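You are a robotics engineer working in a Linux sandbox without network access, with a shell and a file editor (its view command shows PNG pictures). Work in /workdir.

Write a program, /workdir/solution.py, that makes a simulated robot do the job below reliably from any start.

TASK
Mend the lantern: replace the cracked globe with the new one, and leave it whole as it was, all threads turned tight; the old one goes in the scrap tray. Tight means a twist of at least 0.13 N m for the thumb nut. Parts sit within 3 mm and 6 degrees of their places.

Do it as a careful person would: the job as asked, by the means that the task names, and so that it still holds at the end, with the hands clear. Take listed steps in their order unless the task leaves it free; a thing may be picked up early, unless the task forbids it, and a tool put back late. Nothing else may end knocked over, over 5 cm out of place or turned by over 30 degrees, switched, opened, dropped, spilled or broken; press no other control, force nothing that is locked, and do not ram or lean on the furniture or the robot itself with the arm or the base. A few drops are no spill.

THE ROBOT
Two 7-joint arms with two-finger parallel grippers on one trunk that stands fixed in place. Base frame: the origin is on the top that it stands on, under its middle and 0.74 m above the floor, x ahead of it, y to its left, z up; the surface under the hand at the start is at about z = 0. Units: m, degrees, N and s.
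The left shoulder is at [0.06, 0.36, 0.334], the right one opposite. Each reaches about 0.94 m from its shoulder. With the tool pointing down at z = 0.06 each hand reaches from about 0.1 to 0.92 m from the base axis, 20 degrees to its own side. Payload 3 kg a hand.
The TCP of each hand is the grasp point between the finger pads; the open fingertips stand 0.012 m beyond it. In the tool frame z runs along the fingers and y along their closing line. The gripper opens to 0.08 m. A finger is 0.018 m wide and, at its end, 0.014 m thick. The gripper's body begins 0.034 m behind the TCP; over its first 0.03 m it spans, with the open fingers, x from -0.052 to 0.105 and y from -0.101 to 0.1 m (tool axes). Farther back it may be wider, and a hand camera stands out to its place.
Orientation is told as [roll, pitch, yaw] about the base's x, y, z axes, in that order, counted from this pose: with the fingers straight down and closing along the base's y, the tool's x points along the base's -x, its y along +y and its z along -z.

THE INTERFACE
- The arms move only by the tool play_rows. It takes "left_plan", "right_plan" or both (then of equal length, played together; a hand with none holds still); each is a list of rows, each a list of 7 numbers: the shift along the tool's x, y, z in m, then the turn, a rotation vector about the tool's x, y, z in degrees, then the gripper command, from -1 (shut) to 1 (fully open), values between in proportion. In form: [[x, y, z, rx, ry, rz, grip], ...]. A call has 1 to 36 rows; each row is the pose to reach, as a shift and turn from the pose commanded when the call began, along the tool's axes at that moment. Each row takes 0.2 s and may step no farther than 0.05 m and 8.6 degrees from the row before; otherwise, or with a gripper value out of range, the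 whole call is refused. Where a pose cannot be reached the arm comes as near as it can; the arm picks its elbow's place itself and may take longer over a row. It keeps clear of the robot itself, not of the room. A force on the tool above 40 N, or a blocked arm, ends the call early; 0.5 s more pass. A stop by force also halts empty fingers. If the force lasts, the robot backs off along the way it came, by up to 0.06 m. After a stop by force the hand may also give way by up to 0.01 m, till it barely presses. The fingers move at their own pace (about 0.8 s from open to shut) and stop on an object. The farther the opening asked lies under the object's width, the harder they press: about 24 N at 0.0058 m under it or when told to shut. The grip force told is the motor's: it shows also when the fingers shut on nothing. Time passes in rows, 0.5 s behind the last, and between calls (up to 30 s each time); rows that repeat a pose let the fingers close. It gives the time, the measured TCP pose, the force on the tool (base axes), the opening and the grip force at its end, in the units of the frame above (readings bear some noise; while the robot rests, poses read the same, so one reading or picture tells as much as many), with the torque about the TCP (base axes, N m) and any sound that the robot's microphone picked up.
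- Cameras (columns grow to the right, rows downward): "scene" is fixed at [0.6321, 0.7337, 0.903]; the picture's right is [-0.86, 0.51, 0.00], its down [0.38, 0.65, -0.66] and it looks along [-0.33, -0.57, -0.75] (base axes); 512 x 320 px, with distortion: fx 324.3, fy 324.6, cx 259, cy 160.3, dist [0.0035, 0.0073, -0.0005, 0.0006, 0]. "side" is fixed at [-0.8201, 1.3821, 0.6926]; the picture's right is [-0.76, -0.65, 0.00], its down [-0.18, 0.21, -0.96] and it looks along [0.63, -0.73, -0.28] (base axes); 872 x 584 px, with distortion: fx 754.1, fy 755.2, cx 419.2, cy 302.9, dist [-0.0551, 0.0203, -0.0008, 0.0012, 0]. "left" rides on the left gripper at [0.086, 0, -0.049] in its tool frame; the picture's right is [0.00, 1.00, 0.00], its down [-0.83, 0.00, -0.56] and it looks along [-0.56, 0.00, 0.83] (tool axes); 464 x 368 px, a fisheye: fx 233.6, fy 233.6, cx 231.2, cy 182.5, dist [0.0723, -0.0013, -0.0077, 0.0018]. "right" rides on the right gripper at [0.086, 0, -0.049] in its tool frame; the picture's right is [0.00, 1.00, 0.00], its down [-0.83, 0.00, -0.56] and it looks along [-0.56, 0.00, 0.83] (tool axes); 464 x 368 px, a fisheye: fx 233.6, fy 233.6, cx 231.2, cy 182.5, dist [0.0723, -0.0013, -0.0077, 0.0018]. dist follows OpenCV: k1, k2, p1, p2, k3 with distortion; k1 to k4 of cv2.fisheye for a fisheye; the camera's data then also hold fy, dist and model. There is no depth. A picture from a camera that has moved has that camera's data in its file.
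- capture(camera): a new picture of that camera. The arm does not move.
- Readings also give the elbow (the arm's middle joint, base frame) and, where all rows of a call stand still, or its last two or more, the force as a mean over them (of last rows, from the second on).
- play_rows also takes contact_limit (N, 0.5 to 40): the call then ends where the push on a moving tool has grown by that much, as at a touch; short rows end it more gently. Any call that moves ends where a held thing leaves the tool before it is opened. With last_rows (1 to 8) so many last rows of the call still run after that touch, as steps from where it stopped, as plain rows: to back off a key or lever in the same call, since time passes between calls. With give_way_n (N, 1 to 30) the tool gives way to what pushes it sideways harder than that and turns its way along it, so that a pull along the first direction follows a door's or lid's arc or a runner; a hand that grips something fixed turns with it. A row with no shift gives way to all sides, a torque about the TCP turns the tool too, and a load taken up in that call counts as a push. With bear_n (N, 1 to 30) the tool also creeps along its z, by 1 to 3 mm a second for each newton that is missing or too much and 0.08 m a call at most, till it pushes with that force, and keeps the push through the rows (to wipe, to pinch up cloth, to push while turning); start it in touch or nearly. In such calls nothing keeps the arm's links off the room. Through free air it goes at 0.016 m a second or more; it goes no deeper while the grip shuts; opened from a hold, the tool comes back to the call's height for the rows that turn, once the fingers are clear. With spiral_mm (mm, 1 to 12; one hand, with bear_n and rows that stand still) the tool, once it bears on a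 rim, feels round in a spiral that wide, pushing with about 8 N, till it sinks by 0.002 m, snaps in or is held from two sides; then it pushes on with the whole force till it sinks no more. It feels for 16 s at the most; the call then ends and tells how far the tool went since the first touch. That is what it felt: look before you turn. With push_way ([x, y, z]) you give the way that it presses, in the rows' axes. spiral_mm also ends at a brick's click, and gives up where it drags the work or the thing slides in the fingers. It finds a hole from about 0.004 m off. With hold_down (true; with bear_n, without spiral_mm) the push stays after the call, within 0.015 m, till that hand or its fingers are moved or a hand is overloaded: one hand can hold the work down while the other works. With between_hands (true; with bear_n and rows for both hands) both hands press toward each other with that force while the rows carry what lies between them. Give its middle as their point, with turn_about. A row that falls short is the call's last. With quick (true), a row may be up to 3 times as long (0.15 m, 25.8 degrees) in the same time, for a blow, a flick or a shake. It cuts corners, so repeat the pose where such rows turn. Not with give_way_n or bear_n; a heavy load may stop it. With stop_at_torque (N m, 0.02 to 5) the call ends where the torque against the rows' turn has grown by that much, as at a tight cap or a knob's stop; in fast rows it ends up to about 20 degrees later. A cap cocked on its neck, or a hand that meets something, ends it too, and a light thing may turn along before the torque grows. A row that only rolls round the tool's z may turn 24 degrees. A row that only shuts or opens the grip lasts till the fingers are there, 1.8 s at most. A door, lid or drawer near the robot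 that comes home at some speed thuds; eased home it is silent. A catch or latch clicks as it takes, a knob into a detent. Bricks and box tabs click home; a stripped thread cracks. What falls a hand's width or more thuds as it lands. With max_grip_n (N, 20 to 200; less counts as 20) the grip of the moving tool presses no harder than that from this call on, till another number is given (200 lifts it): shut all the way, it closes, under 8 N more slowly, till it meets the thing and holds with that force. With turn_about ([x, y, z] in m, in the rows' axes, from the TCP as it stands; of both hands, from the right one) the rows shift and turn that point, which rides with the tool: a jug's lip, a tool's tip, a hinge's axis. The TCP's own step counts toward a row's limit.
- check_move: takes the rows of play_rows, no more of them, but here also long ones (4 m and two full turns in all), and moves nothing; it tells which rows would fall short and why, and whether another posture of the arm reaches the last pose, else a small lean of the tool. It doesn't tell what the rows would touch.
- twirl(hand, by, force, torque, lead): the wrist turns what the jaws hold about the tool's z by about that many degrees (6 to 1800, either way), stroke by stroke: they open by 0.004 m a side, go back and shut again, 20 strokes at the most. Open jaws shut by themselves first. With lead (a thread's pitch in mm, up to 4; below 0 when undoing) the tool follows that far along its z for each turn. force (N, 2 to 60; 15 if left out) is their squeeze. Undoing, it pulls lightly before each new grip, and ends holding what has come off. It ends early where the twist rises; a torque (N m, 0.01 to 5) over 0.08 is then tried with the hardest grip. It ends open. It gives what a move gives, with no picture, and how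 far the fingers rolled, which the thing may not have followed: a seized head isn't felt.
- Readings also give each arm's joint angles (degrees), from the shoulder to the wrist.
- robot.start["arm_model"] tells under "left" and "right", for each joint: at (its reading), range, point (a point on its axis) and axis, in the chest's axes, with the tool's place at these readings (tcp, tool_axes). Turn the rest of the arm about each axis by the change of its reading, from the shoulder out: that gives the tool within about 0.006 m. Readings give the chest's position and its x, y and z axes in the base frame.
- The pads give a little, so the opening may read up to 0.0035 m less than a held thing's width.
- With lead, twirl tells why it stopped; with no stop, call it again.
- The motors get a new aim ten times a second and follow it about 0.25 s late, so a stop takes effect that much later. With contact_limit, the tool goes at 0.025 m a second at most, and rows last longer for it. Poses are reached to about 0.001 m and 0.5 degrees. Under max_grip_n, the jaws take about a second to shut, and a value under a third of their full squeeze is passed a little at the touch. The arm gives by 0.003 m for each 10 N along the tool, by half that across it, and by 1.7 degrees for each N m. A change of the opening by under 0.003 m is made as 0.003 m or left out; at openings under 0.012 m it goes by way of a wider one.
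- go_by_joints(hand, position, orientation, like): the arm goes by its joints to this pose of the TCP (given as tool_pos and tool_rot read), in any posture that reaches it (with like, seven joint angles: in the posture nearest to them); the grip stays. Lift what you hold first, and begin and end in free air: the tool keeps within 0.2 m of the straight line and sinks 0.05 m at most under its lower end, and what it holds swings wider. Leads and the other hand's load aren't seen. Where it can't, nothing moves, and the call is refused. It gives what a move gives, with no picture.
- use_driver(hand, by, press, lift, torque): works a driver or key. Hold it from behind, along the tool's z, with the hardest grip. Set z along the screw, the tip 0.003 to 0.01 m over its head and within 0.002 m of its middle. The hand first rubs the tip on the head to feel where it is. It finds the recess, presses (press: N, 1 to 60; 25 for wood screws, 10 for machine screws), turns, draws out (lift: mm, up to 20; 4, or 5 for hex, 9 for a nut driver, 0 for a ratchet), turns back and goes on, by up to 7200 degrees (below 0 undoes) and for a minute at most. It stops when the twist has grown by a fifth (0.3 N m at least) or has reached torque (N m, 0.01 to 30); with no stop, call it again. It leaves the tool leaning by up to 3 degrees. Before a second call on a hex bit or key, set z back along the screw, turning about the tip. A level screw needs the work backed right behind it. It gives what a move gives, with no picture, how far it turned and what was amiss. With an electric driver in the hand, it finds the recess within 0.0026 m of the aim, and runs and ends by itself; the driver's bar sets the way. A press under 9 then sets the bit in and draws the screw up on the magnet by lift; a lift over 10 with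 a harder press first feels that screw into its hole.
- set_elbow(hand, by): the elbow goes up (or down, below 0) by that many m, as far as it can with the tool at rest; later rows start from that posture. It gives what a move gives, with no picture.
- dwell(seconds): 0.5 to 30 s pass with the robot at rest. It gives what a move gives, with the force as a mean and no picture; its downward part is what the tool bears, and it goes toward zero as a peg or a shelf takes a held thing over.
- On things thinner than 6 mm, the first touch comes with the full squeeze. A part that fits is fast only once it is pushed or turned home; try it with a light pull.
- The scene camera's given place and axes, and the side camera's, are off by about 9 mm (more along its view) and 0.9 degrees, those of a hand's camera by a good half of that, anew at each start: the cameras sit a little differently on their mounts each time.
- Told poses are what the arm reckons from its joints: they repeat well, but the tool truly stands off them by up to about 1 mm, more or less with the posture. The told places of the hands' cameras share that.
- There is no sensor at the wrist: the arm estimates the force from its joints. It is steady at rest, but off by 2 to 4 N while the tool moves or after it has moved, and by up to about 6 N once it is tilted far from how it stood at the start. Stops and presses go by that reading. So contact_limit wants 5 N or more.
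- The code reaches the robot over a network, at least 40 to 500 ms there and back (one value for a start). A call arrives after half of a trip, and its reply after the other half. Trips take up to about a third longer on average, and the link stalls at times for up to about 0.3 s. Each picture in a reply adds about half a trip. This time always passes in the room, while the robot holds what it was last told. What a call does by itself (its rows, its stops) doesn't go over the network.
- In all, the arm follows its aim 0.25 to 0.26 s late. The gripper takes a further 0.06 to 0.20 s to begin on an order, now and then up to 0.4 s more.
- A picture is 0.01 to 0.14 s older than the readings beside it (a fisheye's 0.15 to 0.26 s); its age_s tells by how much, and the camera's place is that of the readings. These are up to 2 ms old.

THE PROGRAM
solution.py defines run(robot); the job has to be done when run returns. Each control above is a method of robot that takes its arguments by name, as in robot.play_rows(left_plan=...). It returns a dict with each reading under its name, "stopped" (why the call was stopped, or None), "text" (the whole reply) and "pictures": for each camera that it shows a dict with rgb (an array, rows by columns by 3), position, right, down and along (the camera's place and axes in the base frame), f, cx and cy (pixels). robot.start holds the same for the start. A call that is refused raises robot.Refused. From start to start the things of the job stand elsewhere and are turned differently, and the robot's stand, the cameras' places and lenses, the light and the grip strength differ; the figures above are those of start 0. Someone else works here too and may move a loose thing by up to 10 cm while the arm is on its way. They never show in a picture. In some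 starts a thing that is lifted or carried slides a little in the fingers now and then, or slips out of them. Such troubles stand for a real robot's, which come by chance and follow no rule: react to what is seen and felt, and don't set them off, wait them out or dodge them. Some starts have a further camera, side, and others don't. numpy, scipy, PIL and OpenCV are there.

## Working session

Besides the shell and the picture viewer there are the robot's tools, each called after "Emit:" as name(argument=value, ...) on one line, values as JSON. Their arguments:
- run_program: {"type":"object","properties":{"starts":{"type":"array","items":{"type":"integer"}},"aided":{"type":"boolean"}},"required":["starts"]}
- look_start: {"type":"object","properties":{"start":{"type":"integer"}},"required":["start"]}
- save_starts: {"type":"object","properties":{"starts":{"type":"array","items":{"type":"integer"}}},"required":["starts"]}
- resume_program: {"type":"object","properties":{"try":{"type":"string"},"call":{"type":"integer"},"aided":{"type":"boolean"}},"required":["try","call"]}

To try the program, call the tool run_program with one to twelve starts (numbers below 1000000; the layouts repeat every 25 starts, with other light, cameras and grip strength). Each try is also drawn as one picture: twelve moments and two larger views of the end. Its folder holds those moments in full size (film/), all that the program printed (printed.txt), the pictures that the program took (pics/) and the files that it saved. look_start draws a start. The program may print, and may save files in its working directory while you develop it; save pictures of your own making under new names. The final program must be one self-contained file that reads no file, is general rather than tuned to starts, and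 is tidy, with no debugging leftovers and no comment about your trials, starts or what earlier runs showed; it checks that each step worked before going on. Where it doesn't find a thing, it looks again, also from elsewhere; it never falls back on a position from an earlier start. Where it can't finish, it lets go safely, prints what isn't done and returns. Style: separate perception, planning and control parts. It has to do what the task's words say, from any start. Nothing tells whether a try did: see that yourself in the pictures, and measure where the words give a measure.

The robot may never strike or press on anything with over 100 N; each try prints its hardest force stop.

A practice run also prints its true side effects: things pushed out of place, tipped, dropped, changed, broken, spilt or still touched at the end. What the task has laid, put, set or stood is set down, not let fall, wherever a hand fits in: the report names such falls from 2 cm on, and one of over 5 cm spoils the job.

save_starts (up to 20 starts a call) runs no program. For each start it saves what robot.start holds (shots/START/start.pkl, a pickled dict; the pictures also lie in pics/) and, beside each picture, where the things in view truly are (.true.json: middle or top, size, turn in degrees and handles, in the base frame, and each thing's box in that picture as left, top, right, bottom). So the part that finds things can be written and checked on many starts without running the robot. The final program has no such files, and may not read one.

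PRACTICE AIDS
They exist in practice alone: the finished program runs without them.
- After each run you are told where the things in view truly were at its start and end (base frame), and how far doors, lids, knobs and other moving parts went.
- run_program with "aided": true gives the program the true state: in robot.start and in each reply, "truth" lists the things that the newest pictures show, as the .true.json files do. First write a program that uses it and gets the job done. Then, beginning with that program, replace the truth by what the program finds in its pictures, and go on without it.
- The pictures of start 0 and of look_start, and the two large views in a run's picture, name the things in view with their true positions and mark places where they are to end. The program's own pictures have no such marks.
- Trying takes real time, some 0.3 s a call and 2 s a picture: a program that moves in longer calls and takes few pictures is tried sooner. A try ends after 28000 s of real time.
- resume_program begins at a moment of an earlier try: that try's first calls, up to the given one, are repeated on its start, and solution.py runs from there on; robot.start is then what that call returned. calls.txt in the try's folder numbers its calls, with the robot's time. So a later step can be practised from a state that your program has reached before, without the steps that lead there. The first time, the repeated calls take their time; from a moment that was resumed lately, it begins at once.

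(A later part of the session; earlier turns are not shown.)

```bash
cd /workdir; cat src/52_thread.py src/50_control.py src/33_sight.py
```

```text
OFF_THREAD = THREAD + 240   # so far from its seat the nut is surely free
TIGHT = 0.13                # N m
REGRIP = NUT.width + 0.016  # the opening between two strokes


class Thread:
    """Turns the thumb nut stroke by stroke, and counts how far it is from its seat."""

    def __init__(self, handler):
        self.handler = handler
        self.undone, self.tight = 0., True
        self.arm = self.swing = self.first = self.slack = None

    def foot(self):
        """Where the nut's foot is on the rod."""
        return self.handler.world.feet[LANTERN] + (NUT.seat + LEAD * np.clip(self.undone, 0, THREAD)) * UP

    def approach(self):
        """Bring the fingers round the nut, and find the headings between which the hand can roll there."""
        handler = self.handler
        plan = next(filter(None, (handler.planner(slack).turning() for slack in SLACKS)), None)
        if plan is None:
            raise Trouble('there is no way to turn the thumb nut')
        self.arm = arm = handler.approach(NUT, plan)
        for self.slack in SLACKS:
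            ways, there = handler.present(arm, self.slack), handler.world.stack(NUT)
            self.swing = [arm.heading + ways.free_turn(sense, skip=there) for sense in (-1, 1)]
            if self.span() >= LEAST_SWING * self.slack:
                break
        else:
            raise Trouble('there is no room to turn the thumb nut')
        self.first = arm.heading
        arm.set_grip(REGRIP)

    def span(self):
        return self.swing[1] - self.swing[0]

    def heading(self):
        """The hand's heading, counted as in the swing."""
        return self.first + wrapped(self.arm.heading - self.first)

    def leave(self):
        self.arm.roll(self.first - self.heading())
        self.handler.leave(self.arm, NUT, NUT.fit)

    def wind_up(self, turn):
        """Bring the open fingers to a heading from which they can make this turn, and centre them on the nut.

        The arm's posture creeps from stroke to stroke. Once that has used up half of its room, the hand comes anew.
        """
        ways, there = self.handler.present(self.arm, self.slack / 2), self.handler.world.stack(NUT)
        if not all(len(ways.follow(ways['point'], end - self.heading(), skip=there)) for end in self.swing):
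            self.leave()
            self.approach()
        arm = self.arm
        if not self.swing[0] - 2 <= self.heading() + turn <= self.swing[1] + 2:
            arm.roll(self.swing[int(turn < 0)] - self.heading())
        self.handler.check_place(arm, NUT, whole=False)
        point = grasp_point(self.foot(), 0., NUT.fit)
        arm.move(point)
        arm.settle(point)

    def stroke(self, turn, pressed=False):
        """Turn the nut, against the clock for turn > 0, and let go of it. Gives the twist that was left in the hand.

        A pressed stroke bears on the nut, so that the lantern stays put under a firm twist.
        """
        self.wind_up(turn)
        arm = self.arm
        arm.shut_on(NUT)
        if pressed:
            arm.play(arm.line(arm.aim[0] - 0.003 * UP))
            arm.play(arm.line(arm.aim[0] - 0.001 * UP, turn))
        else:
            if turn < 0:
                arm.play(arm.line(arm.aim[0] - 0.001 * UP))
            arm.roll(turn)
        twist = arm.torque[2]
        arm.set_grip(REGRIP)
        self.undone += turn
        self.handler.world.feet[NUT] = self.foot()
        return (arm.torque[2] - twist) * np.sign(turn)

    def undo(self):
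        """Loosen the nut, and run it up till it lies free on the rod's end."""
        self.approach()
        self.tight = False
        while self.undone < 80:
            self.stroke(20, pressed=True)
        while self.undone < OFF_THREAD:
            self.stroke(min(self.span(), OFF_THREAD - self.undone + 10))
        self.leave()

    def tighten(self):
        """Run the nut down till shortly before its seat, then feel for the seat and tighten in short strokes.

        A single reading of the twist may come out too low, so several firm ones have to add up.
        """
        self.approach()
        while self.undone > 100:
            self.stroke(-min(self.span(), self.undone - 90))
        twists = []
        while not self.tight:
            if self.undone < -720:
                raise Trouble('the thumb nut does not get tight')
            twists.append(self.stroke(-8 if twists else -18, pressed=True))
            if twists[0] < 0.07 or (len(twists) > 2 and max(twists[1:]) < 0.05):
                twists = []
            firm = [twist for twist in twists if twist > 0.06]
            self.tight = len(twists) > 2 and max(twists) > TIGHT and (sum(firm) > 0.45 or len(twists) > 7)
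        self.leave()


# ---------------------------------------------------------------- control

class Arm:
    """One arm of the robot: its readings, and moves in the base frame."""

    def __init__(self, robot, hand):
        self.robot, self.hand = robot, hand
        self.grip, self.tilt = 1., 0.
        self.read(robot.start)
        self.aim = self.point, self.axes

    def read(self, reply):
        self.point = np.array(reply[self.hand + '_tool_pos'])
        self.axes = Rotation.from_euler('xyz', reply[self.hand + '_tool_rot'], degrees=True).as_matrix() @ FINGERS_DOWN
        self.joints = np.array(reply[self.hand + '_joint angles'])
        self.force = np.array(reply[self.hand + '_contact_force'])
        self.torque = np.array(reply[self.hand + '_torque'])
        self.opening = reply[self.hand + '_opening']
        self.stopped = reply.get('stopped') or ('out of reach' in reply['text'] and 'the pose is out of reach')

    @property
    def heading(self):
        return heading_of(self.aim[1])

    def call(self, control, aim=None, **arguments):
        """Use one of the robot's controls. aim is the pose that it should end at, if that is known."""
        try:
            reply = getattr(self.robot, control)(**arguments)
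        except self.robot.Refused as refusal:
            raise Trouble(f'{control} was refused: {refusal}') from None
        self.read(reply)
        arrived = (aim and not self.stopped and np.linalg.norm(aim[0] - self.point) < 0.006
                   and np.linalg.norm(aim[1] - self.axes) < 0.04)
        self.aim = aim if arrived else (self.point, self.axes)
        if control == 'go_by_joints' or abs(tilt_of(self.aim[1]) - self.tilt) > 4:
            self.tilt = tilt_of(self.aim[1])
        return reply

    def play(self, poses, **options):
        """Go through these poses, one a row. Tells whether all were played."""
        for first in range(0, len(poses), 36):
            (origin, axes), some = self.aim, poses[first:first + 36]
            rows = [[*(axes.T @ (point - origin)), *Rotation.from_matrix(axes.T @ turned).as_rotvec(degrees=True), self.grip]
                    for point, turned in some]
            self.call('play_rows', some[-1], **{self.hand + '_plan': np.round(rows, 6).tolist()}, **options)
            if self.stopped:
                return False
        return True

    def path(self, stops, step):
        """Poses along straight lines through the stops. Each is a point with the turn and the pitch up to there."""
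        poses = [self.aim]
        for *point, turn, pitch in stops:
            origin, axes = poses[-1]
            self.tilt += pitch
            lean = Rotation.from_matrix(tool_axes(heading_of(axes), self.tilt) @ axes.T)
            count = int(max(np.linalg.norm(point - origin) / step, np.hypot(turn, np.degrees(lean.magnitude())) / 8)) + 1
            if len(stops) == 1 or count > 1 or turn or np.linalg.norm(point - origin) > 0.001:
                poses += [(origin + share * (point - origin),
                           (Rotation.from_euler('z', share * turn, degrees=True) * lean ** share).as_matrix() @ axes)
                          for share in np.arange(1, count + 1) / count]
        return poses[1:]

    def line(self, point, turn=0., step=0.03):
        return self.path([(*point, turn, 0)], step)

    def move_through(self, stops, step=0.04):
        """Move through free air."""
        if not self.play(self.path(stops, step)) or np.linalg.norm(self.point - stops[-1][:3]) > 0.006:
            raise Trouble(f'the {self.hand} hand did not get there: {self.stopped}')

    def move(self, point, turn=0., step=0.03):
        self.move_through([(*point, turn, 0)], step)

    def feel(self, point, step, limit):
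        """Move slowly till a touch. Tells whether the point was reached."""
        return self.play(self.line(point, step=step), contact_limit=limit)

    def settle(self, point):
        """Take out what the joints' friction leaves between the aim and the tool."""
        for _ in range(2):
            if np.linalg.norm(point - self.point) > 0.0005:
                self.play(self.line(self.aim[0] + point - self.point))

        letting_go = self.grip == -1 and opening > 0
        self.grip = float(np.clip(opening / 0.04 - 1, -1, 1))
        self.play([self.aim])
        if letting_go:
            self.aim = self.point, self.aim[1]

    def shut_on(self, part):
        self.set_grip(0)
        if abs(self.opening - part.width) > 0.003:
            raise Trouble(f'the fingers did not get the {part.name}')

    def withdraw(self):
        """Open the fingers and go up into free air."""
        if self.opening < OPEN - 0.003:
            self.set_grip(OPEN)
        if self.point[2] < ENTRY_HEIGHT - 0.005:
            self.feel(entry_point(self.aim[0] + LOOK_RISE * UP), 0.005, 15)

    def go(self, postures):
        """Go through these postures by the joints, in steps so short that the arm keeps to the straight way."""
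        for start, goal in zip([self.joints] + postures, postures):
            count = int(np.ceil(np.abs(goal - start).max() / 40 - 0.02))
            for share in np.arange(1, count + 1) / max(count, 1):
                joints = start + share * (goal - start)
                point, axes = tool_pose(self.hand, joints)
                angles = Rotation.from_matrix(axes @ FINGERS_DOWN).as_euler('xyz', degrees=True)
                self.call('go_by_joints', (point, axes), hand=self.hand, position=point.tolist(),
                          orientation=angles.tolist(), like=joints.tolist())
                astray = np.linalg.norm(np.subtract(*arm_balls(self.hand, [joints, self.joints])[0][:, 9:]), axis=1).max()
                if self.stopped or astray > 0.06:
                    raise Trouble(f'the {self.hand} arm did not get to its posture: {self.stopped}')

    def roll(self, turn):
        """Turn the upright tool on the spot, in long steps."""
        point, axes = self.aim
        turns = np.linspace(0, turn, int(abs(turn) / 22) + 2)[1:]
        if not self.play([(point, axes @ Rotation.from_euler('z', -angle, degrees=True).as_matrix()) for angle in turns]):
            raise Trouble(f'the {self.hand} hand could not turn: {self.stopped}')

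    def seek_hole(self):
        """Bear down lightly and feel round till the held part sinks."""
        self.play([self.aim] * 3, bear_n=7, spiral_mm=5, push_way=(self.aim[1].T @ -UP).tolist())

    def capture(self):
        """A picture from the hand's camera, taken once the arm is at rest."""
        time.sleep(0.3)
        return self.robot.capture(camera=self.hand)['pictures'][self.hand]


# ---------------------------------------------------------------- perception: finding things

FOUND = {'fine': 0.35, 'coarse': 0.27}    # least match of a stack, from near and from afar
SHOWN = 0.38                              # least match of its uppermost part
HOLD_SPREAD = np.array([0.002, 0.002, 0.008, 0.12])   # of a held part: ahead, aside, up, lean in radians


def apart(places, others):
    """Which of the places are not taken by the other things, which are listed with their feet."""
    free = np.ones(len(places), bool)
    for thing, foot in others:
        free &= (np.linalg.norm((places - foot)[:, :2], axis=1) > thing.radius + 0.01) | (thing is TRAY)
    return free


def covered(views, area):
    """Places in this area of the map where something may stand, since the views do not all show the bare table."""
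    bare, seen = colour_votes(views, 'table', map_points())
    area = area & ndimage.binary_dilation(bare < 0.7 * seen, iterations=2)
    places = grid(0.9, 0.005) + [0.3, 0, 0]
    return places[map_lookup(np.float32(area), places) > 0.5]


class Sight:
    """Finds things in the pictures of the hands' cameras. A stack gives the feet of things that stand on one spot."""

    def __init__(self, pictures):
        """pictures holds, for each hand, some pictures of the table that were taken with open fingers."""
        self.mounts = {hand: find_mount(some) for hand, some in pictures.items()}
        self.hues = {hand: usual_hue([View(picture, self.mounts[hand], OPEN) for picture in some])
                     for hand, some in pictures.items()}

    def view(self, hand, picture, opening=OPEN):
        view = View(picture, self.mounts[hand], opening)
        view.sort_colours(self.hues[hand])
        return view

    @staticmethod
    def find(views, stack, shifts, others=(), grain='fine'):
        """The shift, near one of those given, at which the views show the stack; or None.

        others lists things with their feet, where the stack cannot be.
        """
        shifts, best, least = shifts[apart(next(iter(stack.values())) + shifts, others)], None, FOUND[grain]
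        for start in best_guesses(partial(match, views, stack, grain='coarse'), shifts, 0.04 if grain == 'fine' else 0.1)[:4]:
            shift = climb(lambda moves: match(views, stack, moves, grain) - 0.01 * np.square((moves - start)[:, 2] / 0.002),
                          start, [0.002, 0.002, 0.001], 8, 80)
            score = match(views, stack, shift[None], grain)[0]
            if score > least:
                best, least = shift, score
        return best

    def search(self, views, stack, area, others):
        """The level shift that takes a stack from the origin to where it stands in this area of the map; or None."""
        shift = self.find(views, stack, covered(views, area), others, 'coarse')
        return None if shift is None else shift * LEVEL

    @staticmethod
    def find_fallen(views, part, places, leans, grain):
        """Ways in which the part may rest near these places, the likeliest first.

        Each is given as its match and its pose: the place under the part's middle, the heading and lean of its axis.
        """
        def score(poses, grain=grain):
            middles = poses[:, :3] + part.middle(poses[:, 4])[:, None] * UP
            moves = np.column_stack([middles, np.radians(poses[:, 4:]) * level(poses[:, 3] + 90)])
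            return match(views, {part: -part.height / 2 * UP}, moves, grain)

        found = []
        for lean in leans if len(places) else ():
            headings = np.arange(0., 360., 10 if lean > 45 else 45) if lean % 180 else [0.]
            guesses = np.concatenate([np.pad(places, ((0, 0), (0, 2))) + [0, 0, 0, heading, lean] for heading in headings])
            for start in best_guesses(partial(score, grain='coarse'), guesses, 0.08)[:8]:
                spread = np.array([0.003, 0.003, 0.001, 5 if lean > 45 else 20, 2 if lean % 180 else 0.1])
                pose = climb(lambda poses: score(poses) - 0.003 * np.square((poses - start) / spread)[:, [2, 4]].sum(1),
                             start, spread, 8, 100)
                found.append((score(pose[None])[0], pose))
        return sorted((entry for entry in found if entry[0] > FOUND[grain]), key=lambda entry: -entry[0])

    @staticmethod
    def shows(view, stack, part):
        """Whether this part of the stack is there."""
        return match([view], stack, np.zeros((1, 3)), 'fine', part)[0] > SHOWN

    def raised(self, view, stack):
        """Whether the stack has been lifted off the table."""
        shift = self.find([view], stack, np.concatenate([grid(0.004, 0.002) + height * UP for height in (0, 0.006, 0.012)]))
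        return shift is not None and shift[2] > 0.005

    @staticmethod
    def hold(view, stack):
        """How a stack sits in the fingers: its shift from these feet, and its lean about the tool's y."""
        aside = view.tool_axes[:, 1]
        basis = np.zeros((4, 6))
        basis[:3, :3], basis[3, 3:] = (np.cross(UP, aside), aside, UP), aside * (NUT not in stack)

        def score(values, grain='fine'):
            moves = values @ basis + np.pad(view.tcp, (0, 3))
            return match([view], shifted(stack, -view.tcp), moves, grain) - 0.01 * np.square(values / HOLD_SPREAD).sum(1)

        ticks = [-0.003, 0, 0.003], [0.], np.arange(-0.02, 0.005, 0.002), np.radians(np.arange(-18, 19, 6))
        values = np.stack(np.meshgrid(*ticks), -1).reshape(-1, 4)
        starts = np.zeros(4), values[score(values, 'coarse').argmax()]
        values = max((climb(score, start, [0.0012, 0.001, 0.0015, 0.04], 10, 120) for start in starts),
                     key=lambda values: score(values[None])[0])
        return (values @ basis)[:3], np.degrees(values[3]) * (NUT not in stack)
```

```bash
cd /workdir; cat src/30_camera.py src/31_view.py src/32_map.py
```

```text
# ---------------------------------------------------------------- perception: the hand cameras

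CAMERA = np.array([0.086, 0., -0.049])    # in the tool's frame
CAMERA_TILT = 34.
CAMERA_AXES = Rotation.from_euler('zy', [90, -CAMERA_TILT], degrees=True).as_matrix()
MOUNT_SPREAD = np.array([0.004, 0.004, 0.008, 0.008, 0.008, 0.008])   # in m and radians
# Corners of an open finger, and two points on the edge of the gripper's body, in the tool's frame.
HAND_CORNERS = np.array([(8.9, 55, 9.2), (8.5, 49.8, 9.8), (7.7, 40.2, 10.2), (9, 55, -4.1), (9.9, 48.9, -5.7),
                         (-8.9, 48.1, -6), (-9, 40, -5.2), (9.8, 66.6, -22.7), (-9.1, 55.4, -20.6), (9.2, 67.1, -31.4),
                         (14.4, 0, -35), (14.4, 80, -35), (-9, 40, 10), (-9, 52, -35)]) / 1000
# Edges between these corners, each with its brighter side on the same hand.
HAND_EDGES = ((1, 4), (4, 5), (2, 1), (5, 6), (3, 0), (7, 3), (9, 7), (5, 8), (11, 10))
FINGER_PIECES = ((0, 2, 12, 6, 5, 3), (3, 5, 8, 7), (7, 8, 13, 9))


def project(lens, points):
    """The pixels of points that are given in a fisheye's axes."""
    x, y, z = np.moveaxis(np.float32(points), -1, 0)
    off_axis = np.hypot(x, y) + 1e-9
    angle = np.minimum(np.arctan2(off_axis, z), 1.5)
    scale = angle * np.polyval(np.float32([*lens['dist'][::-1], 1]), angle * angle) / off_axis
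    return np.float32(np.stack([lens['f'] * scale * x + lens['cx'], lens['fy'] * scale * y + lens['cy']], -1))


def sample(image, pixels):
    """The image's values at these pixels; zero outside it."""
    shape = pixels.shape[:-1] + image.shape[2:]
    if not pixels.size:
        return np.zeros(shape, np.float32)
    return cv2.remap(np.float32(image), pixels.reshape(-1, pixels.shape[-2], 2), None, cv2.INTER_LINEAR).reshape(shape)


def climb(score, start, spread, rounds=12, count=200):
    """The values near start with the best score, by drawing ever closer round the best of a batch."""
    random, best, cover = np.random.default_rng(0), np.array(start, float), np.diag(np.square(spread))
    for _ in range(rounds):
        batch = random.multivariate_normal(best, cover, count, method='cholesky')
        elite = batch[np.argsort(-score(batch))[:count // 8]]
        cover = 0.3 * cover + 0.7 * (elite - best).T @ (elite - best) / len(elite)
        best = elite.mean(0)
    return best


def find_mount(pictures):
    """How a camera truly sits on its hand (a shift and a turn in its axes), from where it shows the open fingers."""
    ends = np.array([HAND_CORNERS[list(edge[::side])] * [1, side, 1] for edge in HAND_EDGES for side in (1, -1)])
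    shares = np.linspace(0.2, 0.8, 7)[:, None, None]
    points, onward = ((ends[:, 0] + s * (ends[:, 1] - ends[:, 0]) - CAMERA).reshape(-1, 3) @ CAMERA_AXES
                      for s in (shares, shares + 0.02))
    brightness = np.log(np.float32(np.median([picture['rgb'][..., 2] for picture in pictures], 0)) + 25)

    def pixels(points, mounts):
        return project(pictures[0], (points - mounts[:, None, :3]) @ Rotation.from_rotvec(mounts[:, 3:]).as_matrix())

    def score(mounts):
        place = pixels(points, mounts)
        along = pixels(onward, mounts) - place
        across = along[..., ::-1] * [1, -1] / np.linalg.norm(along, axis=-1, keepdims=True)
        return (sample(slope, place) * across).sum((1, 2)) - 0.1 * blur * np.square(mounts / MOUNT_SPREAD).sum(1)

    mount = np.zeros(6)
    for blur, share in ((6, 1.2), (3, 0.4), (1.2, 0.15)):
        slope = np.dstack(np.gradient(cv2.GaussianBlur(brightness, (0, 0), blur))[::-1]) * blur * 2.5
        mount = climb(score, mount, MOUNT_SPREAD * [share, share, share, 0.5, 0.5, 0.5], 16, 400)
    return mount


SPACING = {'fine': 0.018, 'coarse': 0.035}    # radians between the points of an outline


def ramp(value, low, high):
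    return np.clip((value - low) / (high - low), 0, 1)


def edge_map(rgb):
    """For each pixel the cosine and sine of twice an edge's direction, scaled from 0 (no edge) to 1 (on an edge)."""
    down, right = np.gradient(cv2.GaussianBlur(np.sqrt(np.float32(rgb) + 8), (0, 0), 1.), axis=(0, 1))
    xx, yy, xy = (right * right).sum(2), (down * down).sum(2), (right * down).sum(2)
    scale = cv2.dilate(xx + yy, np.ones((3, 3))) + 4 * np.median(xx + yy) + 0.03
    return np.dstack([xx - yy, 2 * xy]) / scale[..., None]


class View:
    """A picture from a hand's camera, with the camera's true place."""

    def __init__(self, picture, mount, opening):
        told = np.column_stack([picture[name] for name in ('right', 'down', 'along')])
        self.picture = picture
        self.eye, self.axes = picture['position'] + told @ mount[:3], told @ Rotation.from_rotvec(mount[3:]).as_matrix()
        self.tool_axes = told @ CAMERA_AXES.T
        self.tcp = picture['position'] - self.tool_axes @ CAMERA
        logs = np.log(cv2.GaussianBlur(np.float32(picture['rgb']), (0, 0), 1.2) + 6)
        self.hue, self.light = logs[..., ::2] - logs[..., 1:2], logs.mean(2)
        edges = edge_map(picture['rgb'])
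        self.edges = {'fine': edges, 'coarse': 1.4 * cv2.GaussianBlur(edges, (0, 0), 1.8)}
        self.colours = {}
        rows, columns = np.indices(self.light.shape)
        self.clear = np.uint8(np.hypot(rows - picture['cy'], columns - picture['cx']) < 1.15 * picture['f'])
        for side in (-1, 1):
            corners = (HAND_CORNERS - [0, 0.04 - opening / 2, 0]) * [1, side, 1]
            for piece in FINGER_PIECES:
                self.hide(self.tcp + corners[list(piece)] @ self.tool_axes.T)
        for y in np.arange(-0.1, 0.1, 0.02):
            body = [(0.0144, y + step, z) for step in (0, 0.02) for z in (-0.035, -0.06)]
            self.hide(self.tcp + body @ self.tool_axes.T)

    def pixels(self, points):
        return project(self.picture, (points - self.eye) @ self.axes)

    def hide(self, points):
        """Leave out what lies behind the solid with these corners."""
        hull = cv2.convexHull(np.int32(np.round(self.pixels(points))))
        cv2.fillConvexPoly(self.clear, hull, 0)
        cv2.polylines(self.clear, [hull], True, 0, 5)

    def without(self, things):
        """The same view less what these things hide. things lists them with their feet."""
        view = copy(self)
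        view.clear = self.clear.copy()
        for thing, foot in things:
            if thing is not TRAY and (foot - self.eye) @ self.axes[:, 2] > 0:
                view.hide(np.concatenate([foot + height * UP + drum.radius * level(np.arange(0., 360., 15))
                                          for drum in thing.shape for height in (drum.bottom, drum.top)]))
        return view

    def sort_colours(self, table_hue):
        """Rate each pixel for each colour. Hues count from the table's, which takes out the camera's cast."""
        red, blue = np.moveaxis(self.hue - np.float32(table_hue), -1, 0)
        table = 1 - ramp(np.hypot((red + 0.7 * blue) / 0.11, (blue - red + 0.05) / 0.2), 0.8, 1.2)
        light = self.light - np.average(self.light, weights=table + 0.01)
        green, scarlet = ramp(-red, 0.35, 0.55), ramp(red + blue, 0.3, 0.6)
        pale = ramp(blue - red, 0.1, 0.25) * ramp(light, -0.7, -0.3) * (1 - green)
        self.colours = dict(table=table, green=green, red=scarlet, amber=ramp(-blue, 0.15, 0.35) * (1 - green),
                            pale=pale, glass=pale, white=pale * ramp(light, 0.15, 0.35),
                            black=ramp(-light, 0.4, 0.8) * (1 - green) * (1 - scarlet))

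    def rate(self, outline, points, tangents, grain):
        """How well the picture bears out each point of the outline, for each of n placings; and which are in sight."""
        pixels = self.pixels(points)
        rating = np.zeros(pixels.shape[:2], np.float32)
        for colour in set(outline.colours):
            some = outline.colours == colour
            if colour:
                rating[:, some] = sample(self.colours[colour], pixels[:, some])
            else:
                middle = points[:, some].mean(0)
                x, y = (self.pixels(middle + 0.001 * tangents[some]) - self.pixels(middle)).T
                direction = np.column_stack([y * y - x * x, -2 * x * y]) / (x * x + y * y + 1e-9)[:, None]
                rating[:, some] = (sample(self.edges[grain], pixels[:, some]) * direction).sum(-1)
        return rating, sample(self.clear, pixels)


class Outline:
    """What a camera sees of a stack of things: points on their edges, and points on their faces with their colours."""

    def __init__(self, stack, eye, spacing):
        """stack gives each thing's foot; spacing is the angle between points as seen from the eye."""
        drums = [(thing, drum, foot) for thing, foot in stack.items() for drum in thing.shape]
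        pieces = []
        for thing, drum, foot in drums:
            step = spacing * np.linalg.norm(foot + drum.top * UP - eye)
            headings = np.linspace(0, 360, int(6.3 * drum.radius / step) + 6, endpoint=False) + 7777 * drum.radius
            toward = (eye - foot)[:2]
            facing = np.degrees(np.arctan2(toward[1], toward[0]))
            half = np.degrees(np.arccos(drum.radius / max(drum.radius, np.hypot(*toward))))
            heights = np.arange(drum.bottom + step / 2, drum.top, 1.5 * step)[:, None, None] * UP
            sides, front = (foot + (heights + drum.radius * level(facing + half * np.array([-share, share]))).reshape(-1, 3)
                            for share in (1, 0.5))
            if thing is not TRAY:
                pieces += [(thing, foot + drum.radius * level(headings) + height * UP, level(headings + 90), '')
                           for height in {drum.bottom, drum.top}] + [(thing, sides, UP, '')]
            if drum.colour:
                pieces.append((thing, front, UP, drum.colour))
            if drum.colour not in ('', 'glass'):
                pieces += [(thing, foot + 0.8 * drum.radius * level(headings[::2]) + height * UP, UP, drum.colour)
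                           for height in {drum.bottom, drum.top}]
        owners, points, tangents, colours = (np.concatenate(column) for column in zip(*(
            (np.full(len(points), thing), points, np.broadcast_to(tangent, points.shape), np.full(len(points), colour, object))
            for thing, points, tangent, colour in pieces)))
        seen, rays = np.ones(len(points), bool), eye - points
        for thing, drum, foot in drums:
            if drum.colour:
                first, last = np.sort(np.clip((foot[2] + [[drum.bottom], [drum.top]] - points[:, 2]) / rays[:, 2], 0, 1), 0)
                offset = (points - foot)[:, :2]
                nearest = np.clip(-(offset * rays[:, :2]).sum(1) / np.square(rays[:, :2]).sum(1), first, last)
                behind = (np.linalg.norm(offset + nearest[:, None] * rays[:, :2], axis=1) < drum.radius - 0.0006) & (last > 1e-4)
                seen &= ~behind | ((drum.colour == 'glass') & (colours == ''))
        self.points, self.tangents, self.owners, self.colours = points[seen], tangents[seen], owners[seen], colours[seen]


def shifted(stack, shift):
    return {thing: foot + shift for thing, foot in stack.items()}


def match(views, stack, moves, grain, only=None):
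    """How well the views show the stack, or only that thing of it, after each of some similar moves.

    A move is a shift. It may come with a turn about the origin (a rotation vector), which is made first.
    """
    moves = np.pad(moves, ((0, 0), (0, 6 - moves.shape[1])))
    turns, usual = Rotation.from_rotvec(-moves[:, 3:]).as_matrix(), Rotation.from_rotvec(moves[:, 3:].mean(0))
    sums = np.zeros((2, 3, len(moves)))
    for view in views:
        outline = Outline(stack, usual.inv().apply(view.eye - moves[:, :3].mean(0)), SPACING[grain])
        rating, seen = view.rate(outline, outline.points @ turns + moves[:, None, :3], usual.apply(outline.tangents), grain)
        counts = (outline.owners == only) | (only is None)
        for total, some in zip(sums, (counts & (outline.colours == ''), counts & (outline.colours != ''))):
            total += (rating * seen)[:, some].sum(1), seen[:, some].sum(1), np.full(len(moves), some.sum())
    edges, colours = sums[:, 0] / np.maximum(sums[:, 1], 0.4 * sums[:, 2] + 1e-6)
    return edges * (0.6 + 0.6 * colours) + 0.1 * colours if sums[0, 2, 0] else colours - 0.25


def grid(reach, step):
    """Level shifts that fill a square."""
    ticks = np.arange(-reach, reach + step / 2, step)
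    return np.stack(np.meshgrid(ticks, ticks, [0.]), -1).reshape(-1, 3)


def best_guesses(score, guesses, tile):
    """The best guess of each group, the likeliest first.

    A guess begins with a shift. Those of a group lie in one square of that width and are otherwise alike.
    """
    groups = np.unique(np.column_stack([np.round(guesses[:, :3] / tile), guesses[:, 3:]]), axis=0, return_inverse=True)[1]
    found = []
    for some in (guesses[groups == index] for index in np.unique(groups)):
        scores = score(some)
        found.append((scores.max(), some[scores.argmax()]))
    return [guess for _, guess in sorted(found, key=lambda entry: -entry[0])]


# ---------------------------------------------------------------- perception: the table

MAP_CORNER = np.array([-0.3, -0.9])
MAP_CELL = 0.01
MAP_SHAPE = (121, 181)
TALL, LOW, BEYOND = 0.28, 0.12, 0.06    # the most that stands up: a paper sign, other clutter, things off the table


def map_points():
    """The places of the table map's cells."""
    return np.dstack([np.moveaxis(np.indices(MAP_SHAPE), 0, -1) * MAP_CELL + MAP_CORNER, np.zeros(MAP_SHAPE)])


def map_lookup(values, points):
    index = np.moveaxis((points[..., :2] - MAP_CORNER) / MAP_CELL, -1, 0)
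    return ndimage.map_coordinates(values, index, order=1, mode='nearest')


def map_distance(cells):
    """How far each cell is from the nearest of these."""
    return ndimage.distance_transform_edt(~cells) * MAP_CELL if cells.any() else np.ones(MAP_SHAPE)


def patches(cells, least):
    """The cells that lie in patches of at least so many."""
    labels = ndimage.label(cells)[0]
    return cells & (np.bincount(labels.ravel())[labels] >= least)


def usual_hue(views):
    """The commonest hue of the table top between the arms."""
    ground = grid(0.2, 0.01) + [0.3, 0, 0]
    hues = np.concatenate([sample(view.hue, view.pixels(ground))[sample(view.clear, view.pixels(ground)) > 0.99] for view in views])
    hue = np.median(hues, 0)
    for _ in range(5):
        hue = hues[np.linalg.norm(hues - hue, axis=1) < 0.1].mean(0)
    return hue


def colour_votes(views, colour, points):
    """How many of the views show this colour at each point, and how many show the point at all."""
    votes = [sample(np.dstack([view.colours[colour] * view.clear, view.clear]), view.pixels(points)) for view in views]
    return np.moveaxis(np.sum(votes, 0), -1, 0)


def table_top(views):
    """The cells within the table's edges."""
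    labels = ndimage.label(ndimage.binary_opening(colour_votes(views, 'table', map_points())[0] > 0.8, iterations=2))[0]
    bare = labels == 1 + np.bincount(labels.ravel(), minlength=2)[1:].argmax()
    rows, columns = np.nonzero(bare)
    return cv2.fillConvexPoly(np.zeros(MAP_SHAPE, np.uint8), cv2.convexHull(np.column_stack([columns, rows])), 1) > 0


def clutter_heights(views, top, feet):
    """How high things may stand in each cell, apart from the robot and those with known feet.

    Space is empty where a camera sees the bare table through it.
    """
    ground = map_points()
    known = trunk_distance(ground) < 0.06
    for thing, foot in feet.items():
        known |= np.linalg.norm((ground - foot)[..., :2], axis=-1) < thing.radius + 0.04
    (bare, seen), white = colour_votes(views, 'table', ground), colour_votes(views, 'white', ground)[0]
    full = ndimage.binary_opening((bare < 0.7) & ~known, np.ones((3, 3)))
    paper = full & top & (trunk_distance(ground) > 0.15) & (ndimage.uniform_filter(white / (seen + 0.01), 5) > 0.4)
    near_paper = map_distance(patches(ndimage.binary_opening(paper, iterations=2), 200)) < 0.12
    heights = np.zeros(MAP_SHAPE)
    for height in np.arange(0, TALL, 0.02):
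        full &= colour_votes(views, 'table', ground + height * UP)[0] < 0.7
        heights[full] = height + 0.02
        full |= ndimage.binary_dilation(full & near_paper & top, np.ones((3, 3)))
    heights = np.minimum(heights, np.where(near_paper, TALL, np.where(top, LOW, BEYOND)))
    return np.maximum(heights, np.minimum(ndimage.maximum_filter(heights, 3), 0.04))
```

```bash
cd /workdir; cat src/40_planning.py
```

```text
# ---------------------------------------------------------------- planning

SPACE_CORNER = np.array([-0.5, -1.1, -0.02])
SPACE_CELL = 0.02
SPACE_SHAPE = (76, 111, 60)
LOOK_RISE = 0.06        # a look pose lies so far above the grasp
LOOK_BACK = 0.04        # and, for tilted fingers, so far behind it
ENTRY_HEIGHT = 0.24     # no joint move ends lower than this
OVER_ROD = 0.212        # height of a part's foot while it is carried over the lantern
OVER_TABLE = 0.055      # and while it is carried over the table or the tray
BESIDE = 0.125          # so far from the rod a part goes from the one height to the other
ROOM = 0.012            # least clearance of a planned move
OWN_ROOM, ARMS_ROOM = 0.012, 0.018    # what the robot adds to that within an arm, and between the arms
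JOINT_ROOM = 7.
LEAST_FREEDOM = 0.004
LEAST_SWING = 50.       # of the hand over the nut
SLACKS = (1., 0.5, 0.25)    # the shares of these margins that are tried in turn
ANY_TURN = np.arange(-180., 181., 15)


def other(hand):
    return HANDS[hand == 'left']


def ball_gaps(a, a_radii, b, b_radii):
    """The least gap between two sets of balls, for each of n postures."""
    a, b = a.astype(np.float32), b.astype(np.float32)
    squares = (a * a).sum(-1)[:, :, None] + (b * b).sum(-1)[:, None] - 2 * a @ b.transpose(0, 2, 1)
    return (np.sqrt(np.abs(squares)) - np.float32(a_radii[:, None] + b_radii)).min((1, 2))


class World:
    """What stands on the table: the clutter as a height map, the things as upright cylinders."""

    def __init__(self, heights, top):
        self.feet = {}
        self.lying = {}     # the heading and lean of the axes of parts that have fallen
        self.inside = map_distance(~top)
        self.open = top & (map_distance(heights == 0) < 0.035) & (trunk_distance(map_points()) > 0)
        cells = np.moveaxis(np.indices(SPACE_SHAPE), 0, -1) * SPACE_CELL + SPACE_CORNER
        self.field = trunk_distance(cells)
        for height in np.unique(heights[heights > 0]):
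            across = map_lookup(map_distance(heights >= height), cells[:, :, 0])
            self.field = np.minimum(self.field, np.hypot(across[..., None], np.maximum(cells[..., 2] - height, 0)) - 0.01)

    def changed(self, feet):
        """The same world with these things elsewhere, or gone (None)."""
        world = copy(self)
        world.feet = {thing: foot for thing, foot in (self.feet | feet).items() if foot is not None}
        return world

    def distance(self, points):
        """Distance of points from the clutter and the trunk."""
        index = np.moveaxis((points - SPACE_CORNER) / SPACE_CELL, -1, 0)
        return ndimage.map_coordinates(self.field, index, order=1, mode='nearest')

    def rest(self, hand):
        """The posture of an idle arm. Its shoulder turns its narrow side to a lantern that stands close by."""
        x, y, _ = ARM_FOOT - self.feet.get(LANTERN, 0 * UP) * MIRROR[hand]
        turn = np.clip(np.degrees(np.arctan2(x, -y)), -60, 60) * (np.hypot(x, y) < 0.22)
        return REST + turn * np.array([1, 0, -1, 0, 0, 0, 0])

    def extent(self, thing):
        """The radius and height of the room that a thing takes."""
        if thing not in self.lying:
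            return thing.radius, thing.height
        return np.hypot(thing.radius, thing.height / 2), max(2 * thing.radius, thing.height)

    def way_out(self, part):
        """The small first step that frees a part which stands close to something fixed."""
        foot = self.feet[part]
        if LANTERN in self.things_at(foot):
            return np.zeros(3)
        steps = np.concatenate([length * level(np.arange(0., 360., 30)) for length in np.arange(0, 0.031, 0.005)])
        room = self.distance(foot + steps + 0.07 * UP) - part.radius
        step = steps[np.argmax(np.minimum(room, ROOM + 0.003) - 0.1 * np.linalg.norm(steps, axis=1))]
        return step + 0.005 * UP * step.any()

    def things_at(self, point):
        """The things that stand on this spot, one on top of the other."""
        return [thing for thing, foot in self.feet.items() if np.hypot(*(foot - point)[:2]) < 0.035]

    def stack(self, thing):
        """The feet of all that stands on the same spot as this thing."""
        return {part: self.feet[part] for part in self.things_at(self.feet[thing])}

    def others(self, things):
        """The other things, with their feet."""
        return [(thing, foot) for thing, foot in self.feet.items() if thing not in things]

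    def riders(self, part):
        """The things that go along when the part is lifted, itself included."""
        stack = self.things_at(self.feet[part])
        return [part] + [REFLECTOR] * (part in (OLD_GLOBE, NEW_GLOBE) and REFLECTOR in stack)

    def clearance(self, hand, joints, idle=None, skip=(), load=None):
        """The least room round the arm in each posture.

        idle is the other arm's posture unless it rests, skip lists things to leave out, load is (part, grasp) of what is held.
        """
        balls, tcp = arm_balls(hand, joints)
        idle = self.rest(other(hand)) if idle is None else idle
        moving, radii = balls[:, 4:], BALL_RADIUS[4:]
        links, wrist, shoulder = (BALL_LINK > 0) & (BALL_LINK < 7), slice(23, None), slice(0, 9)
        rooms = [(self.distance(moving) - radii).min(1),
                 (balls[:, links, 2] - BALL_RADIUS[links]).min(1),
                 ball_gaps(balls[:, wrist], BALL_RADIUS[wrist], balls[:, shoulder], BALL_RADIUS[shoulder]) - OWN_ROOM,
                 ball_gaps(moving, radii, arm_balls(other(hand), idle)[0], BALL_RADIUS) - ARMS_ROOM]
        if load:
            part, grasp = load
            rooms += [self.distance(tcp + (rise - grasp.height) * UP) - part.radius for rise in (0.01, part.height)]
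        for thing, foot in self.feet.items():
            if thing not in skip:
                radius, top = np.add(self.extent(thing), (0, foot[2]))
                across = np.maximum(np.linalg.norm(moving[..., :2] - foot[:2], axis=-1) - radius, 0)
                rooms.append((np.hypot(across, np.maximum(moving[..., 2] - top, 0)) - radii).min(1))
                if load:
                    across = np.linalg.norm(tcp[:, :2] - foot[:2], axis=-1) - radius - part.radius
                    rooms.append(np.where(tcp[:, 2] - grasp.height - top > ROOM, 1, across))
        return np.min(rooms, 0)

    def free_spots(self, part, lanes=()):
        """Places on the table where the part can stand, clear of all else and of the lanes (rows of x, y, z, radius)."""
        spots = map_points()[::3, ::3].reshape(-1, 3)
        free = np.minimum(self.distance(spots + 0.02 * UP), map_lookup(self.inside, spots) - 0.02) > part.radius + 0.03
        free &= spots[:, 0] > 0.05
        for thing, foot in self.feet.items():
            if thing is not part:
                free &= np.linalg.norm(spots[:, :2] - foot[:2], axis=1) > self.extent(thing)[0] + part.radius + 0.04
        spots = spots[free]
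        for x, y, z, radius in lanes:
            if z - radius < part.height + 2 * ROOM:
                spots = spots[np.hypot(spots[:, 0] - x, spots[:, 1] - y) > radius + part.radius + 2 * ROOM]
        return spots


def grasp_point(foot, heading, grasp):
    """Where the TCP is while it holds a part that stands here."""
    return foot + grasp.height * UP - grasp.short * level(heading)


def look_point(foot, heading, grasp):
    """Where the TCP is for a look at a part that it is to take, or has let go."""
    return grasp_point(foot, heading, grasp) + LOOK_RISE * UP - LOOK_BACK * grasp.tilt / 75 * level(heading)


def entry_point(point):
    """The point in free air above this one."""
    return point + np.maximum(ENTRY_HEIGHT - point[..., 2:], 0) * UP


class Ways:
    """Many ways for one arm to do a move, followed side by side. Those that fail drop out.

    slack scales the margins that a way has to keep.
    """

    def __init__(self, world, hand, slack=1., **columns):
        self.world, self.hand, self.slack = world, hand, slack
        count = len(columns['joints'])
        self.columns = dict(room=np.ones(count), joint_room=np.full(count, 90.), freedom=np.ones(count)) | columns

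    def __len__(self):
        return len(self.columns['joints'])

    def __getitem__(self, name):
        return self.columns[name]

    def take(self, index=slice(None), **columns):
        """Some of the ways, with new columns."""
        kept = {name: column[index] for name, column in self.columns.items()}
        return Ways(self.world, self.hand, self.slack, **kept | columns)

    def arrive(self, point, heading, tilt, rounds, **check):
        """The ways that get to these poses from where they are."""
        joints, miss, freedom = solve_ik(self.hand, self['joints'], point, tool_axes(heading, tilt), rounds)
        ways = self.take(joints=joints, point=point, heading=heading, tilt=tilt, freedom=np.minimum(self['freedom'], freedom),
                         joint_room=np.minimum(self['joint_room'], joint_room(joints)))
        ways = ways.take((miss < 0.002) & (ways['joint_room'] > JOINT_ROOM * self.slack)
                         & (ways['freedom'] > LEAST_FREEDOM * self.slack))
        if len(ways):
            ways = ways.take(room=np.minimum(ways['room'], self.world.clearance(self.hand, ways['joints'], **check)))
        return ways.take(ways['room'] > ROOM * self.slack)

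    def follow(self, point, turn=0., pitch=0., **check):
        """The ways that get along a straight line to these points while their heading and tilt change so much."""
        ways = self.take(shift=point - self['point'], spin=turn + np.zeros(len(self)), pitch=pitch + np.zeros(len(self)))
        steps = int(max(np.linalg.norm(ways['shift'], axis=1).max(initial=0) / 0.035,
                        np.hypot(ways['spin'], ways['pitch']).max(initial=0) / 12)) + 1
        for _ in range(steps):
            if len(ways):
                ways = ways.arrive(ways['point'] + ways['shift'] / steps, ways['heading'] + ways['spin'] / steps,
                                   ways['tilt'] + ways['pitch'] / steps, 2, **check)
        return ways

    def with_swing(self, **check):
        """The ways in which the hand has room to roll to and fro."""
        reach = []
        for sense in (-1, 1):
            free, angle = np.ones(len(self), bool), np.zeros(len(self))
            for step in range(10, 101, 10):
                joints = self['joints'] + sense * step * np.eye(7)[6]
                if free.any():
                    free &= (joint_room(joints) > JOINT_ROOM) & (self.world.clearance(self.hand, joints, **check) > ROOM / 2)
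                angle[free] = step
            reach.append(sense * angle)
        ways = self.take(hindrance=self['hindrance'] + (200 - reach[1] + reach[0]) / 50)
        return ways.take(reach[1] - reach[0] >= LEAST_SWING * self.slack)

    def free_turn(self, sense, **check):
        """How far the hand of a single way can turn on the spot in this sense."""
        ways = self
        for turn in range(0, 90, 10):
            ways = ways.follow(ways['point'], 10 * sense, **check)
            if not (len(ways) and JOINT_MIN[6] + 20 < ways['joints'][0, 6] < JOINT_MAX[6] - 20):
                return turn * sense
        return 90 * sense

    def first(self):
        return {name: column[0] for name, column in self.columns.items()}

    def merit(self):
        return (np.minimum(self['room'], 0.035) / 0.01 + np.minimum(self['joint_room'], 25) / 12
                + np.minimum(self['freedom'], 0.02) / 0.01 - self.columns.get('hindrance', 0))

    def best(self, count, cost=0.):
        return self.take(np.argsort(cost - self.merit())[:count])


@dataclass
class Plan:
    """How a part is taken, and where it goes."""
    hand: str
    grasp: Grasp
    entry: np.ndarray           # the posture in which the hand starts down
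    heading: float              # of the fingers at the grasp
    merit: float
    goal: np.ndarray = None
    exit: np.ndarray = None     # the posture in which the hand ends, over the goal
    lanes: np.ndarray = None    # the room that the arm takes at both ends


class Planner:
    """Finds ways to move parts.

    slack scales the margins that they have to keep. failed lists the parts and plans that did not work out.
    """

    def __init__(self, world, random, slack=1., failed=()):
        self.world, self.random, self.slack, self.failed = world, random, slack, failed

    def postures(self, hand, points, headings, tilt, tries, **check):
        """Postures that put the tool at one of the points, with the heading that belongs to it."""
        points, headings = np.repeat(points, tries, 0), np.repeat(headings, tries).astype(float)
        seeds = self.random.uniform([-120, -60, -120, 60, -140, 20, -170], [120, 80, 120, 165, 140, 150, 80],
                                    (len(headings), 7))
        ways = Ways(self.world, hand, self.slack, joints=seeds)
        ways = ways.arrive(points, headings, np.full(len(ways), float(tilt)), 25, **check)
        return ways.take(np.unique(np.round(ways['joints'] / 12), axis=0, return_index=True)[1])

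    def pick_ways(self, hand, part, grasp):
        """Ways to come down on the part and take hold of it."""
        foot = self.world.feet[part]
        there = self.world.things_at(foot)
        headings, tries = np.arange(0., 360., 7.5 if grasp.tilt > 45 else 15), 40
        if grasp.spin is not None:
            headings, tries = np.array([self.world.lying[part][0] + grasp.spin]), 300
        ways = self.postures(hand, grasp_point(foot, headings, grasp), headings, grasp.tilt, tries, skip=there)
        ways = ways.follow(look_point(foot, ways['heading'], grasp), skip=there)
        ways = ways.follow(entry_point(ways['point']), skip=there)
        ways = ways.take(entry=ways['joints'], first=ways['heading'])
        for place in (look_point, grasp_point):
            ways = ways.follow(place(foot, ways['heading'], grasp), skip=there)
        hindrance = np.zeros(len(ways))
        for thing, plan in self.failed:
            hindrance += 4 * (thing is part and plan.hand == hand) * (np.abs(ways['entry'] - plan.entry).max(1) < 40)
        return ways.take(held=ways['joints'], hindrance=hindrance)

    def stops(self, ways, part, grasp):
        """The corners of the ways' carrying paths, as the TCP's place with the turn and the pitch up to there (n, 5, 5).

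        Unless it is a high one, a path keeps low while it is not over the lantern.
        """
        foot, put = self.world.feet[part], grasp.put or grasp
        goal, turn, high = ways['goal'], ways['turn'], ways['high']
        off, onto = (LANTERN in self.world.things_at(place) for place in (foot, goal[0]))
        low = max(OVER_TABLE, 0.025 + foot[2] * (not off), 0.025 + goal[0, 2] * (not onto))
        first, second = ((np.where(over, OVER_ROD, low) + put.height)[:, None] * UP
                         for over in (off | high & (not onto), np.full(len(high), onto)))
        near = np.minimum(BESIDE / (1e-6 + np.linalg.norm((goal - foot) * LEVEL, axis=1)), 1)
        share = np.where(high, not onto, near if off else 1 - near * onto)
        early = np.where(high, not onto, not off) * turn
        out = ways['point'] + self.world.way_out(part)
        end = grasp_point(goal, ways['heading'] + turn, put) * LEVEL
        bend = (out + share[:, None] * (end - out)) * LEVEL
        points = np.stack([out, out * LEVEL + first, bend + first, bend + second, end + second], 1)
        turns = np.column_stack([0 * turn, 0 * turn, early, 0 * turn, turn - early])
        return np.dstack([points, turns, np.outer(put.tilt - ways['tilt'], [0, 0, 1, 0, 0])])

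    def carry_ways(self, ways, part, grasp, goals, turns, count):
        """Ways on from a hold of the part: up, across to one of the goals, down and away."""
        foot, put = self.world.feet[part], grasp.put or grasp
        there, carried = self.world.things_at(foot), self.world.riders(part)
        which, goal, turn, high = np.indices((len(ways), len(goals), len(turns), 2)).reshape(4, -1)
        length = np.linalg.norm(goals[goal, :2] - foot[:2], axis=1) / 0.12 + np.abs(turns[turn]) / 120
        effort = length + high * (1.5 + length / 2)
        chosen = np.argsort(length + high + 1.5 * np.log(self.random.exponential(size=len(effort))))[:count]
        ways = ways.take(which[chosen], goal=goals[goal[chosen]], turn=turns[turn[chosen]], high=high[chosen] > 0,
                         effort=effort[chosen])
        ways = ways.take(stops=self.stops(ways, part, grasp))
        for index in range(5):
            stop, check = ways['stops'][:, index], dict(skip=there) if index < 2 else dict(skip=carried, load=(part, put))
            ways = ways.follow(stop[:, :3], stop[:, 3], stop[:, 4], **check)
        at_goal = self.world.things_at(goals[0]) + carried
        ways = ways.follow(grasp_point(ways['goal'], ways['heading'], put), skip=at_goal, load=(part, put))
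        ways = ways.take(placed=ways['joints'])
        ways = ways.follow(look_point(ways['goal'], ways['heading'], put), skip=at_goal)
        return ways.follow(entry_point(ways['point']), skip=at_goal)

    def all_ways(self, part, grasps, goals, turns=ANY_TURN):
        """For each grasp and hand that can take the part to one of the goals, the ways to do so."""
        for grasp in grasps if len(goals) else ():
            for hand in HANDS:
                ways = self.pick_ways(hand, part, grasp)
                if len(ways):
                    ways = self.carry_ways(ways.best(80), part, grasp, np.array(goals), np.array(turns, float), 2000)
                if len(ways):
                    yield grasp, ways

    def transfer(self, part, grasps, goals, postures, turns=ANY_TURN):
        """The best way to take the part to one of the goals, or None. postures tells how the arms stand now."""
        plans = []
        for grasp, ways in self.all_ways(part, grasps, goals, turns):
            cost = ways['effort'] + np.abs(ways['entry'] - postures[ways.hand]).max(1) / 150
            way = ways.best(1, cost).first()
            balls = arm_balls(ways.hand, np.array([way['held'], way['placed']]))[0]
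            lanes = np.concatenate([balls, np.tile(BALL_RADIUS[:, None], (2, 1, 1))], 2).reshape(-1, 4)
            merit = (ways.merit() - cost).max() - abs(grasp.tilt) / 20
            plans.append(Plan(ways.hand, grasp, way['entry'], way['first'], merit, way['goal'], way['joints'], lanes))
        return max(plans, key=lambda plan: plan.merit, default=None)

    def turning(self):
        """The way to come down on the nut that leaves the most room to turn it, or None."""
        plans = []
        for hand in HANDS:
            ways = self.pick_ways(hand, NUT, NUT.fit).with_swing(skip=self.world.stack(NUT)).best(1)
            if len(ways):
                plans.append(Plan(hand, NUT.fit, ways['entry'][0], ways['first'][0], ways.merit()[0]))
        return max(plans, key=lambda plan: plan.merit, default=None)

    def spots_in_reach(self, part, grasps, goal, spots):
        """Those of the spots from which the part could be taken to the goal."""
        planner = Planner(self.world.changed({part: goal}), self.random, self.slack)
        found = [ways['goal'][ways.merit() > ways.merit().max() - 2] for _, ways in planner.all_ways(part, grasps, spots)]
        return np.unique(np.concatenate(found), axis=0) if found else spots[:0]

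    def share_out_table(self, postures):
        """A spot for each part, such that none is in the way when another goes on or off the lantern.

        The new globe keeps its place if it can.
        """
        lantern, place = self.world.feet[LANTERN], self.world.feet[NEW_GLOBE]
        for keep_place, slack in ((True, 1), (False, 1), (True, 0.5), (False, 0.5), (True, 0.5), (False, 0.5)):
            world = self.world.changed({part: None for part in self.world.feet if part.fit})
            planner, lanes, spots = Planner(world, self.random, slack), [(*place, NEW_GLOBE.radius + 0.03)], {}
            for part in (NEW_GLOBE, OLD_GLOBE, GUARD, HOOD, NUT):
                choices = [world.free_spots(part, lanes)]
                if part is NEW_GLOBE:
                    choices = [place[None] if keep_place else planner.spots_in_reach(part, part.loose, place, choices[0])]
                if part is OLD_GLOBE:
                    tray = world.feet[TRAY] + TRAY_FLOOR * UP
                    choices.insert(0, planner.spots_in_reach(part, part.loose, tray, choices[0]))
                world.feet[part] = lantern + part.seat * UP
                plan = next(filter(None, (planner.transfer(part, [part.fit], goals, postures) for goals in choices)), None)
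                if plan is None:
                    break
                spots[part] = world.feet[part] = plan.goal
                lanes += list(plan.lanes)
            else:
                return spots
        return {}

    def route(self, hand, start, goal, **check):
        """Postures that lead from start to goal, straight in the joints from each to the next; or None."""
        ends = np.array([start, goal])
        margin = min(0.03, 0.8 * self.world.clearance(hand, ends, **check).min())
        floor = min(NUT.seat + NUT.height, arm_balls(hand, ends)[0][:, 9:, 2].min() - 0.02)

        def clear(a, b):
            a, b = np.broadcast_arrays(a, b)
            good = np.ones(len(a), bool)
            for share in self.random.permutation(np.linspace(0, 1, int(np.abs(a - b).max(initial=0) / 3) + 2)):
                if good.any():
                    joints = (a + share * (b - a))[good]
                    good[good] = ((self.world.clearance(hand, joints, **check) > margin)
                                  & (arm_balls(hand, joints)[0][:, 9:, 2].min(1) > floor))
            return good

        if clear(ends[:1], goal)[0]:
            return [goal]
        for spread in (15, 30, 45, 60, 60, 90, 90):
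            vias = start + self.random.uniform(0, 1, (200, 1)) * (goal - start) + self.random.normal(0, spread, (200, 7))
            vias = np.clip(vias, JOINT_MIN + 15, JOINT_MAX - 15)
            tcp = arm_balls(hand, vias)[1]
            vias = vias[(tcp[:, 2] < 0.8) & (tcp[:, 0] > -0.1)]
            first, second = vias[clear(start, vias)], vias[clear(vias, goal)]
            pairs = np.array([(a, b) for a in first for b in second]).reshape(-1, 2, 7)
            length = np.linalg.norm(np.diff(pairs, axis=1, prepend=ends[None, :1].repeat(len(pairs), 0),
                                            append=ends[None, 1:].repeat(len(pairs), 0)), axis=2).sum(1)
            pairs = pairs[np.argsort(length)[:150]]
            for a, b in pairs[clear(pairs[:, 0], pairs[:, 1])][:1]:
                return [a, b, goal]
        return None
```

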